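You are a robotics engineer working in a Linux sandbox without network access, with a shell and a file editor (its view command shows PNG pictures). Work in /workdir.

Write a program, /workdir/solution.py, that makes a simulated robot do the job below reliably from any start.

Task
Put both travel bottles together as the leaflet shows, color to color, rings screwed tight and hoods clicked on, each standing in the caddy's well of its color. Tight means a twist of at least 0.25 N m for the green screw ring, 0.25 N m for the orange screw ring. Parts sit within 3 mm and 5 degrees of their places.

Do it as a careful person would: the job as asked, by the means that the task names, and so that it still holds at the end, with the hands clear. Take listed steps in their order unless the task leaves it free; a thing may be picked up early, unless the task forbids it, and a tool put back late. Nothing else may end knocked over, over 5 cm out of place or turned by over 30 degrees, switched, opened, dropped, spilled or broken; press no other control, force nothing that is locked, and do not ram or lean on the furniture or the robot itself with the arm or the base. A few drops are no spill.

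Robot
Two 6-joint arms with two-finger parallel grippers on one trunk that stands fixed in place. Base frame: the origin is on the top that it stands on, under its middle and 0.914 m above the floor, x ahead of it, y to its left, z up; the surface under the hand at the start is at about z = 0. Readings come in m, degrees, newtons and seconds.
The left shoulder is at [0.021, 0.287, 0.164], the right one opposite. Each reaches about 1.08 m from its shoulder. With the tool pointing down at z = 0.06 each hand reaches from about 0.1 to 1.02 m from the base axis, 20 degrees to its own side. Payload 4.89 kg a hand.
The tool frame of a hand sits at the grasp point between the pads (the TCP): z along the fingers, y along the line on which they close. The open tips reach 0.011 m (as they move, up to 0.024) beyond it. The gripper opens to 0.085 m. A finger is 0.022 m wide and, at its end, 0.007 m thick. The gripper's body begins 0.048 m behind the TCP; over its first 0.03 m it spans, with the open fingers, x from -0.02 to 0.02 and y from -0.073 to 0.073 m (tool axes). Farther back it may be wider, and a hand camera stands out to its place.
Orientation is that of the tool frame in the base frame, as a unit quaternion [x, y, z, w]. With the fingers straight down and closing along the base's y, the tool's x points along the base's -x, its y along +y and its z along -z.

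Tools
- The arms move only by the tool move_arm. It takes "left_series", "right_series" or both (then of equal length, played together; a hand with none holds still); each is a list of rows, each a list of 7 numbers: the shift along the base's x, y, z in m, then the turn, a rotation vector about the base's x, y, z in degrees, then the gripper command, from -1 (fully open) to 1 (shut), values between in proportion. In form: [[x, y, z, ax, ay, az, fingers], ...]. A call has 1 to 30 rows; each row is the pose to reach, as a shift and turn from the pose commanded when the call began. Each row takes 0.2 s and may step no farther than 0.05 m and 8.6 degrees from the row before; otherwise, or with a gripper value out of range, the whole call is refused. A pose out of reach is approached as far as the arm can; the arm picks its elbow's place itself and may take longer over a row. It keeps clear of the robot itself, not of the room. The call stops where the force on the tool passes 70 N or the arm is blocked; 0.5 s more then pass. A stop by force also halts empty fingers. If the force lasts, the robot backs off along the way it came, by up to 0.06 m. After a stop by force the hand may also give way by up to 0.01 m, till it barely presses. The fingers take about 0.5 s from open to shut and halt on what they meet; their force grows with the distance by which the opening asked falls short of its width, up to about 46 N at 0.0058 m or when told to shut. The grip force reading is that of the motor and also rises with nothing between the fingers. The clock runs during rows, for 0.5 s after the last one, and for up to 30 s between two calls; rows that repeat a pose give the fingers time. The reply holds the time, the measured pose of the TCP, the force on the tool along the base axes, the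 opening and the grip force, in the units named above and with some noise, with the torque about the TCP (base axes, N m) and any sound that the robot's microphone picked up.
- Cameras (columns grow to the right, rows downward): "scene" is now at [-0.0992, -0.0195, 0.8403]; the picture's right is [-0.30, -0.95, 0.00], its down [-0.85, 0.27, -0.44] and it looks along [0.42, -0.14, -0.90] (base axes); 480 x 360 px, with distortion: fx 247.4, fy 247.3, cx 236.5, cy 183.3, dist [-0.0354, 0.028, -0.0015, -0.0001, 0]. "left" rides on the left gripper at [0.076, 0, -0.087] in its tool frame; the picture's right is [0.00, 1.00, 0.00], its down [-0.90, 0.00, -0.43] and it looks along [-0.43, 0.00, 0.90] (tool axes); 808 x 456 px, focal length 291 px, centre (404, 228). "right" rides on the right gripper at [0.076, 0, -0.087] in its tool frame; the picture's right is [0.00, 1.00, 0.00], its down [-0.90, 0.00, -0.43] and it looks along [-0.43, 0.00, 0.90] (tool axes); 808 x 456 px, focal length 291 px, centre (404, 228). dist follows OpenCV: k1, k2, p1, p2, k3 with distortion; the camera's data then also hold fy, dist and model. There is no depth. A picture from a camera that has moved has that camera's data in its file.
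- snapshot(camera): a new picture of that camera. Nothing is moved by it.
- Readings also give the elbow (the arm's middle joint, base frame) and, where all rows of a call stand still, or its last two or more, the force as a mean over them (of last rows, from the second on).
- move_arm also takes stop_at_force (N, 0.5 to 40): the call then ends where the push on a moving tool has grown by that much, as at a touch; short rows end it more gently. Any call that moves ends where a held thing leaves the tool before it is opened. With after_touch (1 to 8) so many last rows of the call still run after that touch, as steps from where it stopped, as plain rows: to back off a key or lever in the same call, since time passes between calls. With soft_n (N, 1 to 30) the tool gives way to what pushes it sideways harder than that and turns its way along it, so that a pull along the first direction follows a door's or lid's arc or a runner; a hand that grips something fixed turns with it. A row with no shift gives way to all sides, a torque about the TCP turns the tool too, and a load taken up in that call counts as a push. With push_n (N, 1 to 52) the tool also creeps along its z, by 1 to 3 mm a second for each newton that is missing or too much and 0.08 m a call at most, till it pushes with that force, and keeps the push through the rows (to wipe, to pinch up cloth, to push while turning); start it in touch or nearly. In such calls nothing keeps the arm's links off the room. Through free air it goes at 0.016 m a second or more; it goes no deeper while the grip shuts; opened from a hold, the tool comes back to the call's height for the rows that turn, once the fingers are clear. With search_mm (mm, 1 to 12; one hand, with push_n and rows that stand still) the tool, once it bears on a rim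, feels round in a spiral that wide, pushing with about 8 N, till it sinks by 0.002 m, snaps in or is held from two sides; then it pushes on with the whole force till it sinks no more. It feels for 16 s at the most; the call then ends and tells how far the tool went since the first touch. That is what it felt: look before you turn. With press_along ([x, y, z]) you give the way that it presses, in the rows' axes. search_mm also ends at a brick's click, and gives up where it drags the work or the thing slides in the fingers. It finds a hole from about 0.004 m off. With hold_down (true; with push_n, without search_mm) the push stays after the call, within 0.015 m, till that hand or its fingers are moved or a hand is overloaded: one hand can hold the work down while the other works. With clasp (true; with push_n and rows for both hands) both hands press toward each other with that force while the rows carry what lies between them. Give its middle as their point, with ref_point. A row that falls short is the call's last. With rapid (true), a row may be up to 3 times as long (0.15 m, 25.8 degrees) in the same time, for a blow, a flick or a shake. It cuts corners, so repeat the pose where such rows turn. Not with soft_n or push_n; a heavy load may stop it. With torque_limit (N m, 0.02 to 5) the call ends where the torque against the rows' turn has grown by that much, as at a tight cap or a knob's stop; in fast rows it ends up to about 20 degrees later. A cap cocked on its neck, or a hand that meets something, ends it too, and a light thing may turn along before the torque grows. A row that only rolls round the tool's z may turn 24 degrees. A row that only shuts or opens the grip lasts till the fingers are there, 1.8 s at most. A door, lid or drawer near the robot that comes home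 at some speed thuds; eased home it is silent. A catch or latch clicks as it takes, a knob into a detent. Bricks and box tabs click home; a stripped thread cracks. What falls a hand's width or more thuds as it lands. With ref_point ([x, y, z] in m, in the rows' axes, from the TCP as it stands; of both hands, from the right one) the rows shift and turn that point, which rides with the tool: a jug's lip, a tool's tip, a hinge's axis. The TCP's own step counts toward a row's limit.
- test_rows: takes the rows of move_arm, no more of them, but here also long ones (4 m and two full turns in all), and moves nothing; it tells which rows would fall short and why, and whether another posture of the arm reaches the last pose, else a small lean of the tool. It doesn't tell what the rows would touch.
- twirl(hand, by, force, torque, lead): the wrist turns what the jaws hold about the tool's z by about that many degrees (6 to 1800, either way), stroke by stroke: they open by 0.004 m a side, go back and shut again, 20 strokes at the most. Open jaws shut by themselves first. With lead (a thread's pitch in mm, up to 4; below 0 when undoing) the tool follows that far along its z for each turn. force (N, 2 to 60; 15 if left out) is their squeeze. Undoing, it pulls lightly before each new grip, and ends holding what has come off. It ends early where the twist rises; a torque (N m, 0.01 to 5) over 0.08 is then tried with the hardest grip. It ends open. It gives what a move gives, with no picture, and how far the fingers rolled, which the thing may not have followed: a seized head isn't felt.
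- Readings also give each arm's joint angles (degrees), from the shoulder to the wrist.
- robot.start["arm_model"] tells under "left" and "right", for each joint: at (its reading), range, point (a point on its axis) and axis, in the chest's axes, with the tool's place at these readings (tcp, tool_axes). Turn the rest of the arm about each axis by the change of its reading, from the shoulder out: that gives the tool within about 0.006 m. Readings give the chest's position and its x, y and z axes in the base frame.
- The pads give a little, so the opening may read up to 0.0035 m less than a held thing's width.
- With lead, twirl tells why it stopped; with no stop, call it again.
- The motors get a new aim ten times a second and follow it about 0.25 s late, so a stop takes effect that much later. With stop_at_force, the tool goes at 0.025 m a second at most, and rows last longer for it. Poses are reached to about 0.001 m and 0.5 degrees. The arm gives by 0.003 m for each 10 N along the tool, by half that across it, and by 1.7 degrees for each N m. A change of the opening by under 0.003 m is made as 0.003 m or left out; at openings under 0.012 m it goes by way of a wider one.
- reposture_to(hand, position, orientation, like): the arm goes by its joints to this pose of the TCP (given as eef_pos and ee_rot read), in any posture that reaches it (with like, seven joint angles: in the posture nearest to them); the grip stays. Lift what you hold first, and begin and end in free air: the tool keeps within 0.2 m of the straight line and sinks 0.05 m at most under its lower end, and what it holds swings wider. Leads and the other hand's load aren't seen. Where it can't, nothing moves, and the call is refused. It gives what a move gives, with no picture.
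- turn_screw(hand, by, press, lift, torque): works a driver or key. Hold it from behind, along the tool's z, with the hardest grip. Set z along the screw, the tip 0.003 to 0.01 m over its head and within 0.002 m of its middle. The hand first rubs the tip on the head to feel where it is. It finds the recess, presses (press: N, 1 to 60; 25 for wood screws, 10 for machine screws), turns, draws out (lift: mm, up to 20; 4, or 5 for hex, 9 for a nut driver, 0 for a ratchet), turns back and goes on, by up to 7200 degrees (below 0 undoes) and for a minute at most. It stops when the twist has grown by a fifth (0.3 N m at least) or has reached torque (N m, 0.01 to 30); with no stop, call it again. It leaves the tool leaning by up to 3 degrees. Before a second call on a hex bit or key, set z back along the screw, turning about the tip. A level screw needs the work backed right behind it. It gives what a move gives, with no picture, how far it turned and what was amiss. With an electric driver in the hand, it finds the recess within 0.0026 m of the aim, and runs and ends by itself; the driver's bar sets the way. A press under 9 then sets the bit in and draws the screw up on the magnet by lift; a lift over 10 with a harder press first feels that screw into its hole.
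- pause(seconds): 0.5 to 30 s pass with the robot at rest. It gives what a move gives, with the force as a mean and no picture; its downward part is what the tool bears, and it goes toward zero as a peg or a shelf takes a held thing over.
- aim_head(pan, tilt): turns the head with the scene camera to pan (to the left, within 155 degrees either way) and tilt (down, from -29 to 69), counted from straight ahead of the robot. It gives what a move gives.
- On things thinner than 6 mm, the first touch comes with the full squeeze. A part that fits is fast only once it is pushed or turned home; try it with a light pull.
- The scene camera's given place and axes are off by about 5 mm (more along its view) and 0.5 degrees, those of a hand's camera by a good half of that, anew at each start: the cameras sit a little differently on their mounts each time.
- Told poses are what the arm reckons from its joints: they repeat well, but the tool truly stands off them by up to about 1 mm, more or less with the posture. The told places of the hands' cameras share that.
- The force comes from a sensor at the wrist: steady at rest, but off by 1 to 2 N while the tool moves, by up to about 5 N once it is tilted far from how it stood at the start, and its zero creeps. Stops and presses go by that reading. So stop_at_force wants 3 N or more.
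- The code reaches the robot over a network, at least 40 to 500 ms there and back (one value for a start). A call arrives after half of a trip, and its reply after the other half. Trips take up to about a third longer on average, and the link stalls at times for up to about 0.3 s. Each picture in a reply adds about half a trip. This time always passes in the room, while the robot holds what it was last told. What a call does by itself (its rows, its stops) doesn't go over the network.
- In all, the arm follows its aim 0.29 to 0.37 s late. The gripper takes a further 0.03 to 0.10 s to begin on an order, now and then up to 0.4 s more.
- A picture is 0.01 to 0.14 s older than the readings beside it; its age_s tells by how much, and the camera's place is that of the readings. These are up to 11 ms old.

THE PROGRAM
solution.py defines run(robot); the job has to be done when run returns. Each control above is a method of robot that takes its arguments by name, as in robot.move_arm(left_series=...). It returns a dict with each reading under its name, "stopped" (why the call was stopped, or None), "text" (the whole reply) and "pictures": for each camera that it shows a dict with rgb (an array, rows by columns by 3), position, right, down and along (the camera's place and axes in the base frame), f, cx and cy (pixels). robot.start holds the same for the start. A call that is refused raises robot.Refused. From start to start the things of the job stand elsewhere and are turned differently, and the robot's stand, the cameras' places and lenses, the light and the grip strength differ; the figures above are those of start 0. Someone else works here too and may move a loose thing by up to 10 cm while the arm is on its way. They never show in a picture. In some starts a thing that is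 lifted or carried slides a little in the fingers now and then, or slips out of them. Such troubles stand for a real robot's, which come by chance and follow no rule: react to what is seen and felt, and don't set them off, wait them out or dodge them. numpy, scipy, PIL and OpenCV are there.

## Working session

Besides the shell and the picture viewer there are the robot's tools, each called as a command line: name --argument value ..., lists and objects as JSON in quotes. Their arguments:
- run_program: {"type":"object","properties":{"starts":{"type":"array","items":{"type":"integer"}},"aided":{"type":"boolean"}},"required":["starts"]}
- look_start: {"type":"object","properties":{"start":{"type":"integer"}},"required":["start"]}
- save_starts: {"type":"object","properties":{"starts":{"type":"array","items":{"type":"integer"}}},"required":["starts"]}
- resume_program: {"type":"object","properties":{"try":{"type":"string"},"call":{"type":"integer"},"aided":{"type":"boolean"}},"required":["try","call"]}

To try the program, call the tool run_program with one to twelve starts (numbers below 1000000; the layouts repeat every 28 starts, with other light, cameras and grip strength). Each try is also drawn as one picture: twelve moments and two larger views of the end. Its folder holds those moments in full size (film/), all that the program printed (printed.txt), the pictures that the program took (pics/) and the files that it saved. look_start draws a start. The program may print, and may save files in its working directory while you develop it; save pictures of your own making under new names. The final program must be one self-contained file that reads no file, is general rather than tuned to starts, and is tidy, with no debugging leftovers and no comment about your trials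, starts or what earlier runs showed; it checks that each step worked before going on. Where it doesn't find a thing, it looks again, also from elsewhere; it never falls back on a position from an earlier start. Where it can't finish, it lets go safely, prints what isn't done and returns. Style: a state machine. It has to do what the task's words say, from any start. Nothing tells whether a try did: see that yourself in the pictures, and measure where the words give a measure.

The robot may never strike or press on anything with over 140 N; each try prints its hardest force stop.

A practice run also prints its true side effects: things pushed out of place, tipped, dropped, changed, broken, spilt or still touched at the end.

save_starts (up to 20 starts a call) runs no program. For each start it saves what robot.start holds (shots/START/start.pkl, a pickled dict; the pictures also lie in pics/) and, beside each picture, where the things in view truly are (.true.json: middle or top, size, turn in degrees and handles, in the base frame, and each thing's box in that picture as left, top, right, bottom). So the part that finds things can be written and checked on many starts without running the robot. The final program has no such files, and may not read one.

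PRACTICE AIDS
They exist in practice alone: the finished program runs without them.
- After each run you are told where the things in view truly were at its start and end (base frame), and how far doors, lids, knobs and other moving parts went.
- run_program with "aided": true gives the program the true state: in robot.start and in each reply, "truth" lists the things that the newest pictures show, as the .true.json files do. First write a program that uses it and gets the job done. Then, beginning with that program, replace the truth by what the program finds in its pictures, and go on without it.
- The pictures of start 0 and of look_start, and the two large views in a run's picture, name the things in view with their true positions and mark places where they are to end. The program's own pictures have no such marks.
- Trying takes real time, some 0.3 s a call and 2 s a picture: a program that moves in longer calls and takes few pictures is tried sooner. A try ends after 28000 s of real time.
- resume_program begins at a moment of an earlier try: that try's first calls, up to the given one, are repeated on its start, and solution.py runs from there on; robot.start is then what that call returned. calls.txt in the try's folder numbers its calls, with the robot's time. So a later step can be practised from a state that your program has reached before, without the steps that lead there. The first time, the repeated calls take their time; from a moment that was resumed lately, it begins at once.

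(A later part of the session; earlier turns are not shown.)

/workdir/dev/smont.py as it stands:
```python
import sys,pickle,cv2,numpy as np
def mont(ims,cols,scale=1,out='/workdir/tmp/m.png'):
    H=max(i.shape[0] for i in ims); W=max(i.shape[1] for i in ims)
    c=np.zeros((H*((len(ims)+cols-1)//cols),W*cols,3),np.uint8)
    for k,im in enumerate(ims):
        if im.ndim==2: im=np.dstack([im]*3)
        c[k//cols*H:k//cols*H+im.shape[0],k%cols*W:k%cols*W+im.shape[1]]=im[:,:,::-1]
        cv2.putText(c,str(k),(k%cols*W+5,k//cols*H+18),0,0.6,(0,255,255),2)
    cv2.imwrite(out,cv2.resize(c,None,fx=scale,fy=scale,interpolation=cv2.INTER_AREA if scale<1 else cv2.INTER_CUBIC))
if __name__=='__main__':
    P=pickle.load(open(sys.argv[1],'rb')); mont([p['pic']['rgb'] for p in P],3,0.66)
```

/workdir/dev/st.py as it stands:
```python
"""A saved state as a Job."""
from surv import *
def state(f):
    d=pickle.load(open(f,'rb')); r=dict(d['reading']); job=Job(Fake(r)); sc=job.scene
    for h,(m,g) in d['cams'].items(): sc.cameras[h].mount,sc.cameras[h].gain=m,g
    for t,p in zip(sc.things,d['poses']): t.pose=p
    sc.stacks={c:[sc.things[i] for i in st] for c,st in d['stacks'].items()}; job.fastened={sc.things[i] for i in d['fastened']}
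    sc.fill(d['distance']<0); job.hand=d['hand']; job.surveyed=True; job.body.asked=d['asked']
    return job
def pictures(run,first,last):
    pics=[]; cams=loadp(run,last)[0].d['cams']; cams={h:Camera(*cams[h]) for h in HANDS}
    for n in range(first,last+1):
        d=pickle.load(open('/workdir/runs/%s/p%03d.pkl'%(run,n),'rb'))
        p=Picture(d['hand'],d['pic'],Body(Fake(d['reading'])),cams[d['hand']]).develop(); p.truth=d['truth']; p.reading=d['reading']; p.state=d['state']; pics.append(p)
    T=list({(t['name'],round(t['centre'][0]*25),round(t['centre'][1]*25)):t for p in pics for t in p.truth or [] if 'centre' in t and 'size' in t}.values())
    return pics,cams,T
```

View /workdir/tmp/m.png

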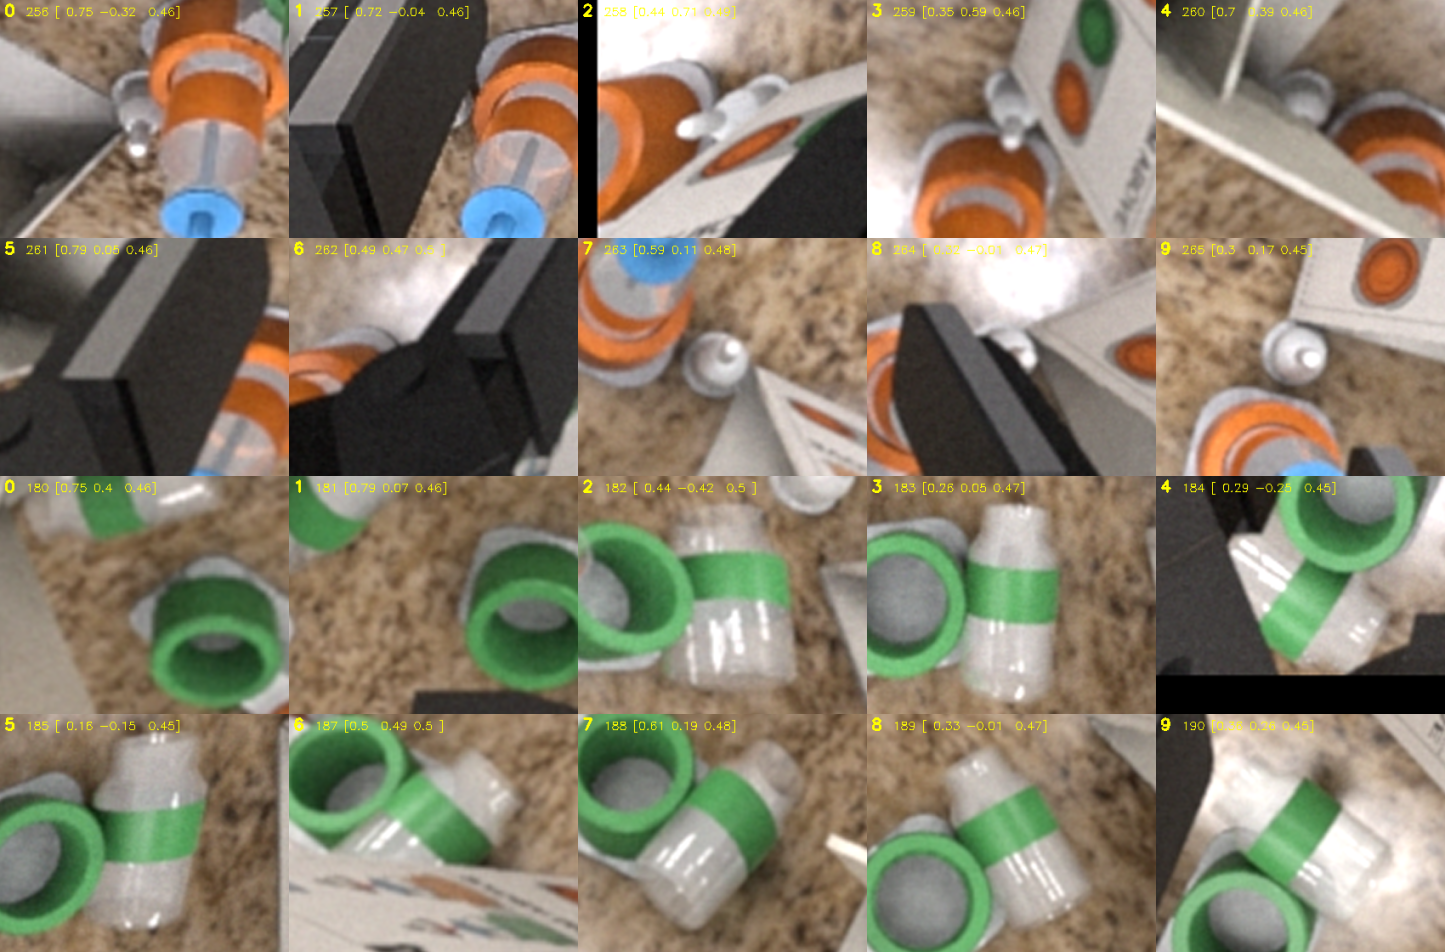

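```bash
cd /workdir && cat tmp/t73.py; cat dev/surv.py | head -60; grep -n "blobs\|guesses\|well_places" dev/src/*.py
```

```text
"""Search accuracy on recorded searches in which the missing part is not plainly upright."""
import sys; sys.path.insert(0,'/workdir/dev')
from st import *
def key(th): return {'bottle':th.colour+' travel','ring':th.colour+' screw','hood':th.colour+' bottle hood','vent':'vent','teat':'teat'}[th.shape.name]
for run in sys.argv[1:]:
    fs=sorted(glob.glob('/workdir/runs/%s/p*.pkl'%run)); D=[pickle.load(open(f,'rb')) for f in fs]; st=[d['state'] for d in D]; seen=set()
    i=0
    while i<len(st):
        j=i
        while j<len(st) and st[j]==st[i]: j+=1
        if st[i]=='search' and j-i>=6 and any(p is None for p in D[i]['poses'][2:]):
            sc=loadp(run,i+1)[1]; sc.held=None; pics=None
            T=list({(t['name'],round(t['centre'][0]*25),round(t['centre'][1]*25)):t for d in D[i:min(j,i+12)] for t in d['truth'] or [] if 'centre' in t and 'size' in t}.values())
            for th in Scene.missing(sc):
                if th.shape is WELL: continue
                c=[t for t in T if key(th) in t['name'] and all(np.linalg.norm(o.centre-t['centre'])>0.01 for o in sc.known() if o.shape is th.shape)]
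                t=c[0] if c else dict(centre=[9,9,9],tilt=-1)
                k=(th.shape.name,tuple(np.round(t['centre'],2)))
                if k in seen or (t['tilt']==0 and abs(t['centre'][2]-th.shape.height/2)<0.003): continue
                seen.add(k); n=min(j-i,12)
                if pics is None:
                    pics=pictures(run,i+1,i+n)[0]; line_up(pics)
                places=[upright(s[0].centre,th.shape.seat) for s in sc.stacks.values() if due(th,s)]
                t0=time.time(); s,pose=search(th,pics,sc.known(),places); e=Thing(th.shape,'',pose)
                print(run[:3]+run[-3:],i+1,n,th.shape.name,'true z %.0f tilt %d'%(1000*t['centre'][2],t['tilt']),'| %.2f'%s,'' if pose is None else 'tilt %.0f err %.0f'%(e.tilt,1000*np.linalg.norm(e.centre-t['centre'])),'%.0fs'%(time.time()-t0),flush=True)
        i=j
"""All surveys in one form."""
from view import *
RUNS=[f for f in SURVEYS]+sorted(glob.glob('/workdir/runs/022_*'),key=lambda f:int(f.split('start')[1]))
def rname(f): return f.split('/')[3]
class B:
    def __init__(s): pass
def survey(f):
    if f.endswith('.pkl'): pics,cams,T=load(f)
    else:
        run=rname(f); n=1; pics=[]
        last=loadp(run,19)[0].d['cams']; cams={h:Camera(*last[h]) for h in HANDS}
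        while True:
            d=pickle.load(open(f+'/p%03d.pkl'%n,'rb'))
            if d['state']!='survey': break
            p=Picture(d['hand'],d['pic'],Body(Fake(d['reading'])),cams[d['hand']]).develop(); p.truth=d['truth']; p.reading=d['reading']; pics.append(p); n+=1
        T=list({(t['name'],round(t['centre'][0]*25),round(t['centre'][1]*25)):t for p in pics for t in p.truth or [] if 'centre' in t and 'size' in t}.values())
    sc=Scene(Body(Fake(pics[-1].reading))); sc.cameras=cams
    return pics,sc,T
def located(f):
    pics,sc,T=survey(f); c='/workdir/tmp/loc_%s.pkl'%rname(f)
    if not os.path.exists(c):
        sc.locate(pics,True); pickle.dump(([t.pose for t in sc.things],np.packbits(np.array(bare_counter(pics)),axis=-1),bare_counter(pics)[0].shape,[p.told for p in pics]),open(c,'wb'))
    poses,bits,shape,told=pickle.load(open(c,'rb'))
    for p,q in zip(pics,told): p.told=q
    for t,q in zip(sc.things,poses): t.pose=q
    return pics,sc,T,list(np.unpackbits(bits,axis=-1)[...,:shape[1]])
def leaflet_points(T):
    t=[t for t in T if 'leaflet' in t['name']][0]; a=np.radians(t['yaw']); u=np.array([np.cos(a),np.sin(a),0]); v=np.cross(UP,u); v*=np.sign(v@t['centre'])
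    c=np.array(t['centre'])*[1,1,0]
    return np.array([c+s*u*t['size'][0]/2+(h*0.134-0.5*t['size'][1])*v+h*UP*t['size'][2] for s in np.linspace(-1,1,21) for h in np.linspace(0,1,11)])
def heightmap(sc,k=3):
    solid=sc.distance<0; H=(solid*np.arange(solid.shape[2])).max(2)*CELL
    im=cv2.applyColorMap((H/0.3*255).astype(np.uint8),cv2.COLORMAP_JET)[::-1,::-1,::-1].copy(); im=cv2.resize(im,None,fx=k,fy=k,interpolation=cv2.INTER_NEAREST)
    U=lambda x:(int((GRID_SIZE[1]-1-(x[1]-GRID_ORIGIN[1])/CELL)*k),int((GRID_SIZE[0]-1-(x[0]-GRID_ORIGIN[0])/CELL)*k))
    for t in sc.known(): cv2.circle(im,U(t.centre),int(t.shape.radius/CELL*k),(255,255,255),1)
    return im,U

def carve(pics,bare,things):
    c=Carving(); c.add(pics,bare,things); return c.solid(things)
dev/src/30_find.py:182:def blobs(thing, pictures):
dev/src/30_find.py:197:def well_places(well, pictures, others):
dev/src/30_find.py:224:def guesses(thing, tilt, pictures, others, floor=0.0):
dev/src/30_find.py:228:    places = [picture.cast(middles, height) for picture, middles in blobs(thing, pictures)]
dev/src/30_find.py:289:        score, pose = consider(likely(guesses(thing, tilt, pictures, others)), freedoms, 0.02 * (tilt != 0))
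dev/src/30_find.py:299:                  for pose in guesses(thing, tilt, pictures, others, floor))
dev/src/35_scene.py:147:        for place in well_places(well, pictures, [thing for thing in self.loose() if thing.pose is not None]):
```

```bash
cd /workdir && head -12 dev/view.py; mkdir -p tmp/base && cp dev/main.py tmp/base/main.py
```

```text
import sys; sys.path.insert(0,'/workdir/dev')
from off import *
def loadp(run,n):
    d=pickle.load(open((glob.glob('/workdir/runs/%s/p%03d.pkl'%(run,n))+glob.glob('/workdir/runs/%s*/p%03d.pkl'%(run,n)))[0],'rb'))
    cam=Camera(*d['cams'][d['hand']]); p=Picture(d['hand'],d['pic'],Body(Fake(d['reading'])),cam).develop(); p.truth=d['truth']; p.d=d
    sc=Scene.__new__(Scene); sc.things=things()
    for t,q in zip(sc.things,d['poses']): t.pose=q
    sc.held=None if d['held'] is None else sc.things[d['held']]
    sc.stacks={c:[sc.things[i] for i in st] for c,st in d['stacks'].items()}
    return p,sc
def drawn(p,sc,lines=True):
    im=np.clip(p.rgb*p.camera.gain*1.15,0,255).astype(np.uint8).copy()
```

```bash
cd /workdir && head -12 dev/off.py | cut -c1-200
```

```text
import sys; sys.path.insert(0,'/workdir/dev')
import pickle,glob,time,os,json
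import main
from main import *
from smont import mont
np.set_printoptions(precision=4,suppress=True,linewidth=170)
class Fake:
    def __init__(s,r): s.start=r
CACHE='/workdir/tmp/cams.pkl'
def load(f,develop=True):
    P=pickle.load(open(f,'rb')); mounts={h:Camera() for h in HANDS}
    pics=[Picture(p['hand'],p['pic'],Body(Fake(p['reading'])),mounts[p['hand']]) for p in P]
```

```bash
cd /workdir; wc -l dev/src/*; cat dev/src/00_head.py dev/src/15_parts.py dev/src/20_picture.py
```

```text
    80 dev/src/00_head.py
   245 dev/src/10_arm.py
    88 dev/src/15_parts.py
   111 dev/src/20_picture.py
   127 dev/src/25_map.py
   302 dev/src/30_find.py
    64 dev/src/32_carve.py
   188 dev/src/35_scene.py
   147 dev/src/40_plan.py
   253 dev/src/45_grasp.py
   468 dev/src/50_job.py
  2073 total
"""Assembles two travel bottles in their caddy: bottles, vents, teats, screw rings, hoods.

The hand cameras survey the counter, calibrate themselves on its texture and map what
stands on it. A state machine then takes each part through look, grasp, carry, seat and
check, and goes back to an earlier state whenever a check fails.
"""
import itertools
import re
from collections import Counter
from contextlib import suppress
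from dataclasses import dataclass, field, replace

import cv2
import numpy as np
from scipy import ndimage
from scipy.optimize import least_squares
from scipy.spatial.transform import Rotation

UP = np.array([0.0, 0.0, 1.0])
HANDS = ("left", "right")
OTHER = {"left": "right", "right": "left"}


class Trouble(Exception):
    """A step did not go as planned."""


# ---------------------------------------------------------------- poses (4 x 4 matrices)

def unit(v):
    return v / np.maximum(np.linalg.norm(v, axis=-1, keepdims=True), 1e-12)


def make_pose(position=(0, 0, 0), turn=(0, 0, 0)):
    pose = np.eye(4)
    pose[:3, :3] = Rotation.from_rotvec(turn).as_matrix()
    pose[:3, 3] = position
    return pose


def shifted(pose, shift):
    pose = pose.copy()
    pose[..., :3, 3] += shift
    return pose


def transform(pose, points):
    return points @ pose[:3, :3].T + pose[:3, 3]


def spun(degrees):
    return make_pose(turn=np.radians(degrees) * UP)


def tool_pose(position, yaw, lean=0.0):
    """Fingers down, leaning toward the heading `yaw`; the camera is on the other side."""
    return shifted(spun(yaw) @ make_pose(turn=(0, np.radians(180 - lean), 0)), position)


def between(a, b, step=0.005):
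    """Poses along the straight way from a to b."""
    shift = b[:3, 3] - a[:3, 3]
    turn = Rotation.from_matrix(b[:3, :3] @ a[:3, :3].T).as_rotvec()
    count = int(max(np.linalg.norm(shift) / step, np.linalg.norm(turn) / 0.03)) + 2
    shares = np.linspace(0, 1, count)[:, None]
    poses = shifted(np.tile(a, (count, 1, 1)), shares * shift)
    poses[:, :3, :3] = Rotation.from_rotvec(shares * turn).as_matrix() @ a[:3, :3]
    return poses


def degrees_between(a, b):
    return np.degrees(np.arccos(np.clip(a @ b, -1, 1)))


CELL = 0.006
GRID_ORIGIN = np.array([-0.15, -0.84, 0.0])
GRID_SIZE = (176, 281, 56)
CEILING = 0.28


# ---------------------------------------------------------------- the parts

@dataclass(eq=False)
class Shape:
    """A solid of revolution. Profiles list (radius, height) in mm from its foot up."""
    name: str
    pieces: list            # profiles of the convex pieces that show the part's colour
    bore: list = None       # the two ends of the passage through it
    radius: float = 0.0
    height: float = 0.0
    seat: float = 0.0       # height of its foot over the counter once it is put in its place
    rests: tuple = ()       # tilts of the axis at which it can lie on the counter,
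    releases: tuple = ()    # and at which it may be let go there, the most useful first
    balls: list = None      # radius and height of balls that fill it
    glass: "Shape" = None   # the transparent body under the colour
    seen: float = 0.45      # the agreement with a picture that confirms it where it is expected

    @property
    def body(self):
        return (self.glass or self).pieces


WELL = Shape("well", [[(40, 4.5), (41, 36)]], bore=[(28.5, 6), (28.8, 36)], radius=0.045, height=0.038)
GLASS = Shape("glass", [[(27.5, 0), (27.5, 79), (20.5, 90)], [(20.5, 90), (20.5, 105)]], height=0.105)
BOTTLE = Shape("bottle", [[(27.5, 41.7), (27.5, 71.7)]], radius=0.0275, height=0.105, seat=0.006,
               rests=(0, 90), releases=(0, 10, 90), balls=[(32, 17), (30, 50), (30, 83)], glass=GLASS, seen=0.2)
VENT = Shape("vent", [[(3.2, 0.5), (3.7, 52)], [(13.8, 50), (20.5, 59), (20.5, 59.7)], [(6, 60), (5.4, 72.3)]],
             radius=0.0205, height=0.073, seat=0.053, rests=(0, 74, 140), releases=(74, 140),
             balls=[(7, 5), (7, 18), (7, 32), (21, 60)])
TEAT = Shape("teat", [[(20.5, 1.2), (20.5, 2.2)], [(16.5, 2.5), (15.2, 14), (12.6, 19), (6.3, 26)],
                      [(5.7, 26), (6, 35.7), (3.9, 40)]],
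             radius=0.0205, height=0.040, seat=0.113, rests=(0, 113), releases=(0, 20, 40, 113),
             balls=[(21, 6), (12, 28)])
RING = Shape("ring", [[(28.2, 0), (28.2, 5.6)], [(25.5, 5), (24.4, 19)]], bore=[(22.2, 0.7), (16.1, 19)],
             radius=0.0285, height=0.019, seat=0.104, rests=(0, 104, 180), releases=(0, 30, 60),
             balls=[(30, 9)])
HOOD = Shape("hood", [[(29.2, 0), (29, 28), (27.2, 38.6), (25, 44), (20.4, 52.4), (17, 55.8)]],
             radius=0.0295, height=0.056, seat=0.104, rests=(0, 108, 180), releases=(0, 15, 30, 108),
             balls=[(32, 13), (29, 30)])
LEAFLET = (BOTTLE, VENT, TEAT, RING, HOOD)
COLOURS = ("green", "orange")


def circles(profile):
    """Points round each circle of a profile, in m."""
    angles = np.linspace(0, 2 * np.pi, 48, endpoint=False)
    radius, height = np.array(profile, float).T[..., None] / 1000
    return np.stack([radius * np.cos(angles), radius * np.sin(angles), height + 0 * angles], axis=-1)


@dataclass(eq=False)
class Thing:
    shape: Shape
    colour: str
    pose: np.ndarray = None     # of its foot, with z along its axis; None until it is seen

    def __str__(self):
        return f"{self.colour} {self.shape.name}"

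    @property
    def centre(self):
        return transform(self.pose, UP * self.shape.height / 2)

    @property
    def tilt(self):
        return degrees_between(self.pose[:3, 2], UP)

    def distance(self, points):
        """Distance of points from the cylinder that encloses the thing."""
        offset = points - self.centre
        along = offset @ self.pose[:3, 2]
        across = np.sqrt(np.maximum((offset ** 2).sum(-1) - along ** 2, 0)) - self.shape.radius
        along = np.abs(along) - self.shape.height / 2
        return np.hypot(np.maximum(along, 0), np.maximum(across, 0)) + np.minimum(np.maximum(along, across), 0)


def resting(shape, place, tilt=0, heading=0):
    """The pose of a part that lies on the counter with its centre over a place."""
    pose = spun(heading) @ make_pose(turn=(0, np.radians(tilt), 0))
    lowest = transform(pose, circles(sum(shape.body, [])))[..., 2].min()
    middle = transform(pose, UP * shape.height / 2)
    return shifted(pose, [place[0] - middle[0], place[1] - middle[1], -lowest if tilt else 0])


def upright(place, height):
    return make_pose((place[0], place[1], height))


# ---------------------------------------------------------------- pictures

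COUNTER_COLOUR = np.array([140.0, 116.0, 90.0])


@dataclass
class Camera:
    """What the survey has taught about a hand camera."""
    mount: np.ndarray = field(default_factory=make_pose)
    gain: np.ndarray = field(default_factory=lambda: np.ones(3))


def draw(canvas, polygon, value):
    cv2.fillConvexPoly(canvas, np.round(np.clip(polygon, -4000, 4000) * 16).astype(np.int32), value, shift=4)


def hull(pixels):
    """Indices of the corners of the convex hull, clockwise in the picture."""
    return cv2.convexHull(pixels.astype(np.float32), returnPoints=False).ravel()


class Picture:
    """A hand camera's picture, with the robot's own outline in it."""

    def __init__(self, hand, shot, body, camera):
        self.hand, self.camera = hand, camera
        self.rgb = np.asarray(shot["rgb"])
        self.size = self.rgb.shape[1::-1]
        self.lens = np.array([[shot["f"], 0, shot["cx"] - 0.5],
                              [0, shot["f"], shot["cy"] - 0.5], [0, 0, 1]])
        self.told = make_pose(shot["position"])
        axes = np.column_stack([shot["right"], shot["down"], shot["along"]])
        self.told[:3, :3] = Rotation.from_matrix(axes).as_matrix()
        self.tool = body.pose(hand)
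        self.opening = body.width(hand)
        self.robot = np.vstack([TRUNK, body.balls(OTHER[hand]), body.balls(hand)[:np.argmax(links("wrist1"))]])

    @property
    def pose(self):
        return self.told @ self.camera.mount

    def develop(self):
        """Works out how strongly each colour shows (-100 to 100) and how far off the robot is (cm)."""
        gain = self.camera.gain.astype(np.float32)
        smooth = cv2.GaussianBlur(np.minimum(self.rgb * gain, 255 * gain.min()), (0, 0), 0.7)
        light = smooth.max(2)
        red, green, blue = (smooth / (np.minimum(light, 125)[..., None] + 10)).transpose(2, 0, 1)
        tint = np.maximum(np.abs(red - blue), 1.3 * np.abs(2 * green - red - blue))
        tones = {"green": (np.minimum(green - red, green - blue) - 0.06) / 0.15,
                 "orange": np.minimum((red - green - 0.25) / 0.15, (red - blue - 0.5) / 0.27),
                 "blue": np.minimum((blue - red - 0.15) / 0.25, (blue - green) / 0.1),
                 "grey": np.minimum((0.31 - tint) / 0.16, (light - 38) / 16)}
        self.tones = {name: np.int16(100 * np.clip(tone, -1, 1)) for name, tone in tones.items()}
        self.robot_depth = np.full(self.rgb.shape[:2], 255, np.uint8)
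        pixels, depths = self.project(self.robot[:, :3])
        rim = circles([(1000, 0)])[0, ::3]
        for k in np.argsort(-depths):
            if depths[k] > 1.5 * self.robot[k, 3]:
                facing = Rotation.align_vectors([self.robot[k, :3] - self.pose[:3, 3]], [UP])[0]
                edge = self.robot[k, :3] + facing.apply(rim) * (self.robot[k, 3] + 0.004)
                draw(self.robot_depth, self.project(edge)[0], 100 * depths[k])
        pad, tip = self.opening / 2, finger_reach(self.opening)
        blocks = [(0.012, [(y, z) for y in (pad - 0.0015, pad + 0.009) for z in (tip - 0.001, tip - 0.04)]),
                  (0.016, [(pad - 0.002, tip - 0.036), (pad + 0.02, tip - 0.034), (0.7 * pad + 0.048, -0.05),
                           (0.01, -0.062), (0.07, -0.07)]),
                  (0.018, [(0.0, -0.054), (0.03, -0.052), (0.0, -0.07), (0.03, -0.07)])]
        for (half, corners), side in itertools.product(blocks, (1, -1)):
            points = np.array([(x, side * y, z) for y, z in corners for x in (-half, half)])
            pixels = self.project(transform(self.tool, points))[0]
            draw(self.robot_depth, pixels[hull(pixels)], 0)
        return self

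    def project(self, points):
        """Pixels and depths of points."""
        pose = self.pose
        seen = (points - pose[:3, 3]) @ pose[:3, :3] @ self.lens.T
        return seen[..., :2] / np.maximum(seen[..., 2:], 1e-4), seen[..., 2]

    def cast(self, pixels, height=0.0):
        """Where the rays through pixels meet a level plane."""
        pose = self.pose
        rays = ((pixels - self.lens[:2, 2]) / self.lens[0, 0]) @ pose[:3, :2].T + pose[:3, 2]
        return pose[:3, 3] + rays * (height - pose[2, 3]) / np.minimum(rays[..., 2:], -1e-3)

    def sample(self, image, pixels):
        """The image's values at pixels; zero outside it."""
        flat = np.clip(pixels, -9, 9999).astype(np.float32).reshape(-1, pixels.shape[-2], 2)
        values = cv2.remap(image, flat, None, cv2.INTER_LINEAR)
        return values.reshape(pixels.shape[:-1] + image.shape[2:]).astype(float)

    def plane(self, height, cell):
        """The homography from the cells of a level grid to pixels."""
        to_camera = np.linalg.inv(self.pose)[:3]
        grid = np.array([[0, cell, GRID_ORIGIN[0]], [cell, 0, GRID_ORIGIN[1]], [0, 0, height], [0, 0, 1]])
        return self.lens @ to_camera @ grid

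    def depths(self, height, cell):
        """How far in front of the camera the cells of a level grid lie."""
        rows, columns = (np.arange(round(n * CELL / cell), dtype=np.float32) for n in GRID_SIZE[:2])
        per_column, per_row, first = self.plane(height, cell)[2].astype(np.float32)
        return np.add.outer(per_row * rows, per_column * columns) + first

    def flatten(self, image, height, cell):
        """The image as it falls on a level grid; rows run along x, columns along y."""
        depths = self.depths(height, cell)
        flat = cv2.warpPerspective(image, self.plane(height, cell), depths.shape[::-1],
                                   flags=cv2.INTER_LINEAR | cv2.WARP_INVERSE_MAP)
        flat[depths < 0.02] = 0
        return flat
```

```bash
cd /workdir; cat dev/src/25_map.py dev/src/30_find.py
```

```text
# ---------------------------------------------------------------- calibration and the map

GRAIN = 0.002


def grain(picture):
    """The counter's fine texture as seen from above, evened out in contrast."""
    grey = cv2.cvtColor(picture.rgb, cv2.COLOR_RGB2GRAY).astype(np.float32)
    flat = np.log(picture.flatten(grey, 0.0, GRAIN) + 20)
    detail = cv2.GaussianBlur(flat, (0, 0), 0.8) - cv2.GaussianBlur(flat, (0, 0), 2.5)
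    detail /= np.sqrt(cv2.GaussianBlur(detail ** 2, (0, 0), 3) + 0.008 ** 2)
    inside = np.zeros(grey.shape, np.float32)
    inside[4:-4, 4:-4] = 1
    return np.tanh(detail) * picture.flatten(inside, 0.0, GRAIN)


def likeness(a, b, spread):
    """Local correlation of two textures."""
    def mean(image):
        return cv2.GaussianBlur(image, (0, 0), spread)
    return mean(a * b) / np.sqrt((mean(a * a) + 0.03) * (mean(b * b) + 0.03))


def apart(pictures):
    """Index pairs of pictures that were taken from different places."""
    return [(i, j) for i, j in itertools.combinations(range(len(pictures)), 2)
            if np.linalg.norm(pictures[i].told[:3, 3] - pictures[j].told[:3, 3]) > 0.08]


# Edges of an open finger's pad that the camera sees against the background (tool frame).
PAD_EDGES = np.array([((0.011, 0.0440, 0.0080), (0.011, 0.0475, 0.0080)),
                      ((0.007, 0.0414, 0.0080), (-0.006, 0.0414, 0.0080)),
                      ((-0.0097, 0.0422, 0.003), (-0.0097, 0.0422, -0.013))])


def pad_marks(pictures):
    """For each pad edge: its middle, and a pixel and the normal of the line that it is seen on."""
    grey = np.mean([picture.rgb for picture in pictures], axis=(0, 3)).astype(np.float32)
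    picture, steps, marks = pictures[-1], np.arange(-10, 10, 0.1), []
    for side in ([1, 1, 1], [1, -1, 1]):
        inner = picture.project(transform(picture.tool, np.array([0.002, 0.045, -0.005]) * side))[0]
        for ends in PAD_EDGES * side:
            points = transform(picture.tool, np.linspace(*ends, 7))
            pixels = picture.project(points)[0]
            normal = unit(pixels[-1] - pixels[0])[::-1] * [-1, 1]
            normal *= np.sign(normal @ (pixels[0] - inner))
            across = picture.sample(grey, pixels[:, None] + steps[:, None] * normal).mean(0)
            step = steps[ndimage.gaussian_filter1d(across, 8, order=1).argmax()]
            marks.append((picture, points[3], pixels[3] + step * normal, normal))
    return marks


def common_spots(pictures, levels):
    """For pairs of pictures, the pixels at which both show the same bits of the counter."""
    textures = [(128 + 120 * grain(picture)).astype(np.uint8) for picture in pictures]
    spots = np.mgrid[10:textures[0].shape[1] - 10:22, 10:textures[0].shape[0] - 10:22]
    spots = spots.reshape(2, -1).T.astype(np.float32)
    lively = [cv2.blur(cv2.absdiff(t, 128), (21, 21))[tuple(spots.astype(int).T[::-1])] > 50
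              for t in textures]
    matches = []
    for i, j in apart(pictures):
        here = spots[lively[i] & lively[j]]
        if len(here) < 10:
            continue
        there, found, error = cv2.calcOpticalFlowPyrLK(
            textures[i], textures[j], here, None, winSize=(21, 21), maxLevel=levels)
        good = (found[:, 0] > 0) & (error[:, 0] < 36) & (np.abs(there - here).max(1) < 8)
        if good.sum() >= 5:
            matches.append([(pictures[k], cv2.perspectiveTransform(
                cells[good][None].astype(float), pictures[k].plane(0.0, GRAIN))[0])
                for k, cells in ((i, here), (j, there))])
    if sum(len(match[0][1]) for match in matches) < 200:
        raise Trouble("the counter shows too little texture to line the pictures up")
    return matches


def mismatch(matches):
    """By how many mm the pictures disagree on where their common spots lie."""
    return 1000 * np.concatenate([(a.cast(here) - b.cast(there))[:, :2].ravel()
                                  for (a, here), (b, there) in matches])


def calibrate(pictures, cameras):
    """Corrects the cameras' mounts by the counter's texture and by the open fingers' pads."""
    def misfit(values):
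        for hand, v in zip(HANDS, values.reshape(2, 6)):
            cameras[hand].mount = make_pose(v[:3] / 1000, v[3:] / 500)
        pads = [(picture.project(point)[0] - pixel) @ normal for picture, point, pixel, normal in marks]
        return np.concatenate([mismatch(matches), np.repeat(pads, 400), 0.1 * values])

    marks = []
    for levels in (1, 0):
        matches = common_spots(pictures, levels)
        misfit(least_squares(misfit, np.zeros(12), loss="soft_l1").x)
        marks = [mark for hand in HANDS for mark in pad_marks([p for p in pictures if p.hand == hand])]


def line_up(pictures):
    """Turns each picture a little, so that all agree on the counter's texture."""
    def misfit(values):
        for picture, pose, turn in zip(pictures, told, values.reshape(-1, 3)):
            picture.told = pose @ make_pose(turn=turn / 500)
        return np.concatenate([mismatch(matches), 3 * values])

    told, matches = [picture.told for picture in pictures], common_spots(pictures, 1)
    misfit(least_squares(misfit, np.zeros(3 * len(pictures)), loss="soft_l1", max_nfev=6).x)


def bare_counter(pictures):
    """For each picture, the cells in which it sees the same texture as two others do."""
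    textures = [grain(picture) for picture in pictures]
    votes = np.zeros((len(pictures), *textures[0].shape), np.uint8)
    for i, j in apart(pictures):
        alike = likeness(textures[i], textures[j], 3.0) > 0.62
        votes[[i, j]] += alike
    disc = cv2.getStructuringElement(cv2.MORPH_ELLIPSE, (7, 7))
    return [cv2.morphologyEx((vote >= 2).astype(np.uint8), cv2.MORPH_OPEN, disc) for vote in votes]


def balance(pictures, counter, cameras):
    """Sets each camera's gain by the colour in which it sees the counter."""
    for hand in HANDS:
        seen = [picture.flatten(picture.rgb, 0.0, GRAIN)[bare > 0]
                for picture, bare in zip(pictures, counter) if picture.hand == hand]
        cameras[hand].gain = COUNTER_COLOUR / np.median(np.vstack(seen), axis=0)


# ---------------------------------------------------------------- finding things

PATCH = 96
EDGE_WEIGHT = 0.1


class Silhouette:
    """How a thing at a given pose would show in a picture, drawn on a small square patch."""

    def __init__(self, picture, thing, pose, others):
        shape = thing.shape
        self.picture, self.tone = picture, picture.tones[thing.colour]
        self.usable = False
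        middle, self.depth = picture.project(transform(pose, UP * shape.height / 2))
        if self.depth < 0.06 or np.any(middle < -30) or np.any(middle > np.add(picture.size, 30)):
            return
        self.solids = [self.polygon(pose, piece) for piece in shape.pieces]
        self.holes = [self.polygon(pose, [end]) for end in shape.bore or []]
        corners = np.vstack([pixels for _, pixels in self.solids])
        self.zoom = PATCH / (1.4 * np.ptp(corners, axis=0).max())
        self.corner = (corners.min(0) + corners.max(0) - PATCH / self.zoom) / 2
        self.mask = self.paint(self.solids).max(0)
        self.doubtful = np.zeros_like(self.mask)    # where the colour may show for another reason
        if shape.glass:
            # The band's outside shows well, its inside only dimly.
            level = 1000 * transform(np.linalg.inv(pose), picture.pose[:3, 3])[2]
            low, high = shape.pieces[0]
            ends = [self.polygon(pose, [end]) for end in (low, high)]
            self.holes = [end for end, faces in zip(ends, (level < low[1], level > high[1])) if faces]
            self.doubtful = self.mask & ~self.paint(ends).min(0)
        if self.holes:
            self.mask = self.mask & ~self.paint(self.holes).min(0)
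        self.visible = self.cut(picture.robot_depth) > 100 * self.depth
        for other in others:
            spot, depth = picture.project(other.centre)
            near = np.linalg.norm(spot - middle) * min(depth, self.depth) < 0.12 * picture.lens[0, 0]
            if other is not thing and depth > 0.05 and near:
                if depth < self.depth:
                    self.visible &= ~self.cover(other.pose, other.shape.body)
                elif other.colour == thing.colour:
                    self.doubtful |= self.cover(other.pose, other.shape.pieces)
        self.shown = (self.mask & self.visible).sum()
        self.usable = self.shown > max(0.25 * self.mask.sum(), 25 * self.zoom ** 2)

    def cover(self, pose, profiles):
        return self.paint([self.polygon(pose, profile) for profile in profiles]).max(0)

    def polygon(self, pose, profile):
        points = transform(pose, circles(profile)).reshape(-1, 3)
        pixels = self.picture.project(points)[0]
        corners = hull(pixels)
        return points[corners], pixels[corners]

    def paint(self, polygons):
        layers = np.zeros((len(polygons), PATCH, PATCH), np.uint8)
        for layer, (_, pixels) in zip(layers, polygons):
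            draw(layer, (pixels - self.corner) * self.zoom, 1)
        return layers > 0

    def cut(self, image):
        scaling = np.column_stack([np.eye(2) / self.zoom, self.corner])
        return cv2.warpAffine(image, scaling, (PATCH, PATCH), flags=cv2.INTER_LINEAR | cv2.WARP_INVERSE_MAP)

    def overlap(self):
        """How well the colour fills the silhouette and stays within it, from 0 to 1."""
        tone = np.clip(0.02 * self.cut(self.tone) - 0.4, 0, 1) * self.visible
        inside = cv2.distanceTransform(self.mask.astype(np.uint8), cv2.DIST_L2, 3)
        outside = cv2.distanceTransform((~self.mask).astype(np.uint8), cv2.DIST_L2, 3)
        core = (inside > 0.5 * self.zoom + 0.5) & self.visible
        fringe = (outside > 0.7 * self.zoom + 0.5) & (outside < 12) & ~self.doubtful
        return tone[core].sum() / (core.sum() + tone[fringe].sum() + 1)

    def edges(self, reach):
        """Points of the outline, their outward normals, and how far out the colour's edge is seen."""
        points, pixels, normals = [], [], []
        for sign, polygons in ((1, self.solids), (-1, self.holes)):
            for corners, spots in polygons:
                ring = np.hstack([corners, spots])
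                ring = np.vstack([ring, ring[:1]])
                length = np.r_[0, np.linalg.norm(np.diff(ring[:, 3:], axis=0), axis=1).cumsum()]
                marks = np.arange(0, length[-1], 2.0)
                here, after = (np.column_stack([np.interp(marks + ahead, length, column) for column in ring.T])
                               for ahead in (0, 0.05))
                points.append(here[:, :3])
                pixels.append(here[:, 3:])
                normals.append(sign * unit(after[:, 3:] - here[:, 3:])[:, ::-1] * [1, -1])
        points, pixels, normals = map(np.vstack, (points, pixels, normals))

        def at(layer, offset):
            spots = np.round((pixels - self.corner) * self.zoom + offset * normals).astype(int)
            return layer[tuple(np.clip(spots, 0, PATCH - 1).T[::-1])]

        margin = 2 * self.zoom + 1
        free = at(self.mask, -2) & ~at(self.mask, 2) & at(self.visible, margin) & at(self.visible, -margin)
        points, pixels, normals = points[free], pixels[free], normals[free]
        if not free.any():
            return points, normals, np.zeros(0)

        def across(image, offsets):
            return self.picture.sample(image, pixels[:, None] + offsets[..., None] * normals[:, None])

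        span = max(reach * self.picture.lens[0, 0] / self.depth, 2.0)
        steps = np.arange(-span - 1.5, span + 1.6, 0.5)
        tone = across(self.tone, steps) / 100
        coloured = np.clip(4 * tone[:, :-6] + 0.4, 0, 1)
        drop = ndimage.uniform_filter1d(coloured * (tone[:, :-6] - tone[:, 6:]), 3, axis=1)
        best = (drop - 0.25 * np.abs(steps[3:-3]) / span).argmax(1)
        offsets = steps[3:-3][best]
        for _ in range(2):
            colours = across(self.picture.rgb, offsets[:, None] + np.linspace(-2, 2, 9))
            contrast = colours[:, 0] - colours[:, -1]
            share = np.einsum("nkc,nc->nk", colours - colours[:, -1:], contrast) / ((contrast ** 2).sum(1) + 1)[:, None]
            offsets = offsets + np.clip((share.sum(1) - 4.5) / 2, -0.8, 0.8)
        found = drop[np.arange(len(best)), best] > 0.3
        return points[found], normals[found], offsets[found]


def silhouettes(parts, picture, others, motion):
    views = (Silhouette(picture, part, motion @ part.pose, others) for part in parts)
    return [view for view in views if view.usable]


def agreement(parts, pictures, others, motion=np.eye(4)):
    """How well the better half of the pictures agrees with the moved parts; None if none would show them."""
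    scores = []
    for views in filter(None, (silhouettes(parts, picture, others, motion) for picture in pictures)):
        areas = [view.shown / view.zoom ** 2 for view in views]
        scores.append(np.average([view.overlap() for view in views], weights=areas))
    return np.mean(sorted(scores)[-max(2, (len(scores) + 1) // 2):]) if scores else None


def motions(shifts=(), turns=()):
    """Ways in which a pose may be off, each as long as its likely size."""
    return np.array([[*shift, 0, 0, 0] for shift in shifts] + [[0, 0, 0, *turn] for turn in turns])


SLIDING = motions(0.03 * np.eye(3)[:2])
ROLLING = motions(0.03 * np.eye(3)[:2], [UP])


def on_counter(pose):
    """The freedom of a part at rest."""
    return SLIDING if abs(pose[2, 2]) > 0.99 else ROLLING


def rocking(pose):
    """The freedom of a lying part that may have one end on something flat."""
    return np.vstack([ROLLING, motions([0.001 * UP], [0.03 * np.cross(UP, pose[:3, 2])])])


def tumbling(_pose):
    """The freedom of a part that leans on something."""
    return motions(0.01 * np.eye(3), 0.3 * np.eye(3))


def fit(parts, pictures, others, freedom):
    """The motion, made up of the given ways, that brings the parts' outlines onto their edges."""
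    pivot, motion, amounts = parts[0].centre, np.eye(4), np.zeros(len(freedom))
    for reach in (0.008, 0.004, 0.002, 0.001):
        slopes, misses, slack = [], [], []
        for view in (view for picture in pictures for view in silhouettes(parts, picture, others, motion)):
            points, normals, offsets = view.edges(reach)
            speeds = freedom[:, None, :3] + np.cross(freedom[:, None, 3:], points - pivot)
            flow = view.picture.project(points + 1e-3 * speeds)[0] - view.picture.project(points)[0]
            slopes.append(1e3 * (flow * normals).sum(-1).T)
            misses.append(offsets)
            slack.append(np.full(len(offsets), 0.5 + 0.15 * reach * view.picture.lens[0, 0] / view.depth))
        if sum(map(len, misses)) < 8:
            break
        slopes, misses, slack = map(np.concatenate, (slopes, misses, slack))
        step = np.zeros(len(freedom))
        for leniency in (4, 2, 1, 1, 1):
            weights = EDGE_WEIGHT / (1 + ((misses - slopes @ step) / (leniency * slack)) ** 2) / slack ** 2
            step = np.linalg.solve(slopes.T * weights @ slopes + np.eye(len(freedom)),
                                   slopes.T @ (weights * misses) - amounts)
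        amounts += step
        change = amounts @ freedom
        motion = make_pose(pivot + change[:3], change[3:]) @ make_pose(-pivot)
    return motion


def blobs(thing, pictures):
    """Per picture, the middles of patches of the thing's colour and about its size."""
    for picture in pictures:
        mask = ((picture.tones[thing.colour] > 55) & (picture.robot_depth > 0)).astype(np.uint8)
        if thing.colour == "grey":
            mask = cv2.morphologyEx(mask, cv2.MORPH_OPEN, np.ones((5, 5), np.uint8))
        _, _, stats, middles = cv2.connectedComponentsWithStats(mask)
        scale = picture.project(picture.cast(middles, 0.03))[1] / picture.lens[0, 0]
        share = stats[:, cv2.CC_STAT_AREA] * scale ** 2 / (np.pi * thing.shape.radius ** 2)
        yield picture, middles[(share > 0.1) & (share < 4.5) & (stats[:, cv2.CC_STAT_AREA] > 30)]


WORK_AREA = np.array([[-0.12, -0.78], [0.72, 0.78]])


def well_places(well, pictures, others):
    """The few free places at which the pictures show most of a well's rim."""
    grid = np.mgrid[WORK_AREA[0, 0]:WORK_AREA[1, 0]:0.008, WORK_AREA[0, 1]:WORK_AREA[1, 1]:0.008]
    places = np.column_stack([*grid.reshape(2, -1), np.zeros(grid[0].size)])
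    votes = np.zeros(len(places))
    for picture in pictures:
        tone = np.maximum(picture.tones[well.colour], 0)
        rim, around = (picture.sample(tone, picture.project(places[:, None] + ring[::4])[0]).mean(1)
                       for ring in circles([(35, 36), (52, 0)]))
        votes += np.maximum(rim - 0.5 * around, 0) ** 2
    for other in others:
        votes[other.distance(places) < 0.02] = 0
    votes[votes < ndimage.maximum_filter(votes.reshape(grid[0].shape), 7).ravel()] = 0
    return places[np.argsort(-votes)[:4]]


def colour_middle(shape):
    return UP * np.mean(sum(shape.pieces, []), axis=0)[1] / 1000


def headed(shape, tilt, place, floor=0.0):
    """Poses of a part in one of its rests, at all headings, with its colour over a place."""
    for heading in range(0, 360, 30) if tilt % 180 else [0]:
        pose = resting(shape, (0, 0), tilt, heading)
        yield shifted(pose, np.r_[(place - transform(pose, colour_middle(shape)))[:2], floor])


def guesses(thing, tilt, pictures, others, floor=0.0):
    """Rough poses of a thing in one of its rests, wherever several pictures show its colour."""
    shape = thing.shape
    height = floor + transform(resting(shape, (0, 0), tilt), colour_middle(shape))[2]
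    places = [picture.cast(middles, height) for picture, middles in blobs(thing, pictures)]
    if shape.glass and not tilt:
        # Only the near side of the band shows.
        places = [spots + 0.02 * unit((spots - picture.pose[:3, 3]) * [1, 1, 0])
                  for spots, picture in zip(places, pictures)]
    places = np.vstack(places)
    places = places[np.all((places[:, :2] > WORK_AREA[0]) & (places[:, :2] < WORK_AREA[1]), axis=1)]
    for other in others:
        # The caddy's plate round the wells is as pale as a teat.
        places = places[other.distance(places) > (0.02 if (shape, other.shape) == (TEAT, WELL) else 0.004)]
    while len(places):
        close = np.linalg.norm(places[:, None] - places, axis=2) < 0.012
        group = close[close.sum(1).argmax()]
        if group.sum() < min(2, len(pictures) / 4):
            return
        yield from headed(shape, tilt, places[group].mean(0), floor)
        places = places[~group]


def possible(shape, pose, others):
    """Whether a part at a pose keeps out of the counter, the wells' walls, the robot's feet and its twin."""
    points, centre = transform(pose, circles(sum(shape.body, []))), transform(pose, UP * shape.height / 2)
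    if (on_robot(centre, 0.075)
            or any(other.shape is shape and np.linalg.norm(other.centre - centre) < 0.03 for other in others)):
        return False
    in_wall = [np.abs(np.linalg.norm((points - other.centre)[..., :2], axis=-1) - 0.035) < 0.003
               for other in others if other.shape is WELL]
    return np.all(points[..., 2] > np.where(np.any(in_wall, axis=0), 0.028, -0.006))


def search(thing, pictures, others, hunches=None):
    """How well the best pose for a thing is borne out, and that pose.

    The thing is sought at rest on the counter. With hunches, it may also lie on something,
    lean, or be near one of them.
    """
    shape, found = thing.shape, [(0.0, None)]

    def rating(pose):
        score = agreement([Thing(shape, thing.colour, pose)], pictures, others) or 0
        if shape.glass:
            # The band alone looks much like a well, so the pale glass has to show too.
            glass = agreement([Thing(shape.glass, "grey", pose)], pictures, others) or 0
            score = 0.7 * score + 0.95 * glass - 0.27
        return score

    def likely(poses, count=4):
        ranked = sorted(((rating(pose), pose) for pose in poses), key=lambda pair: -pair[0])
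        return [pose for score, pose in ranked[:count] if score > (0 if shape.glass else 0.2)]

    def consider(poses, freedoms, penalty):
        for pose in poses:
            for freedom in freedoms:
                pose = fit([Thing(shape, thing.colour, pose)], pictures, others, freedom(pose)) @ pose
            if possible(shape, pose, others):
                found.append((rating(pose) - penalty, pose))
        found.sort(key=lambda pair: -pair[0])
        return found[0]

    for tilt in shape.rests:
        freedoms = [on_counter, rocking] if tilt % 180 else [on_counter]
        score, pose = consider(likely(guesses(thing, tilt, pictures, others)), freedoms, 0.02 * (tilt != 0))
        if score > 0.9 and 180 not in shape.rests:
            break
    if score > 0.5 and (pose[2, 2] < 0.99 or score < 0.85):
        # A part that has fallen over looks much the same from several sides.
        place = transform(pose, colour_middle(shape))
        for tilt in shape.rests:
            score, pose = consider(likely(headed(shape, tilt, place), 12), [on_counter] * 2, 0.02 * (tilt != 0))
    if hunches is not None and score < 0.8:
        raised = (pose for tilt, floor in itertools.product(shape.rests, (0.035, 0.07))
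                  for pose in guesses(thing, tilt, pictures, others, floor))
        near = [pose for score, pose in found[:4] if score > 0.35]
        score, pose = consider(hunches + near + likely(raised), [tumbling] * 2, 0.08)
    return score, pose
```

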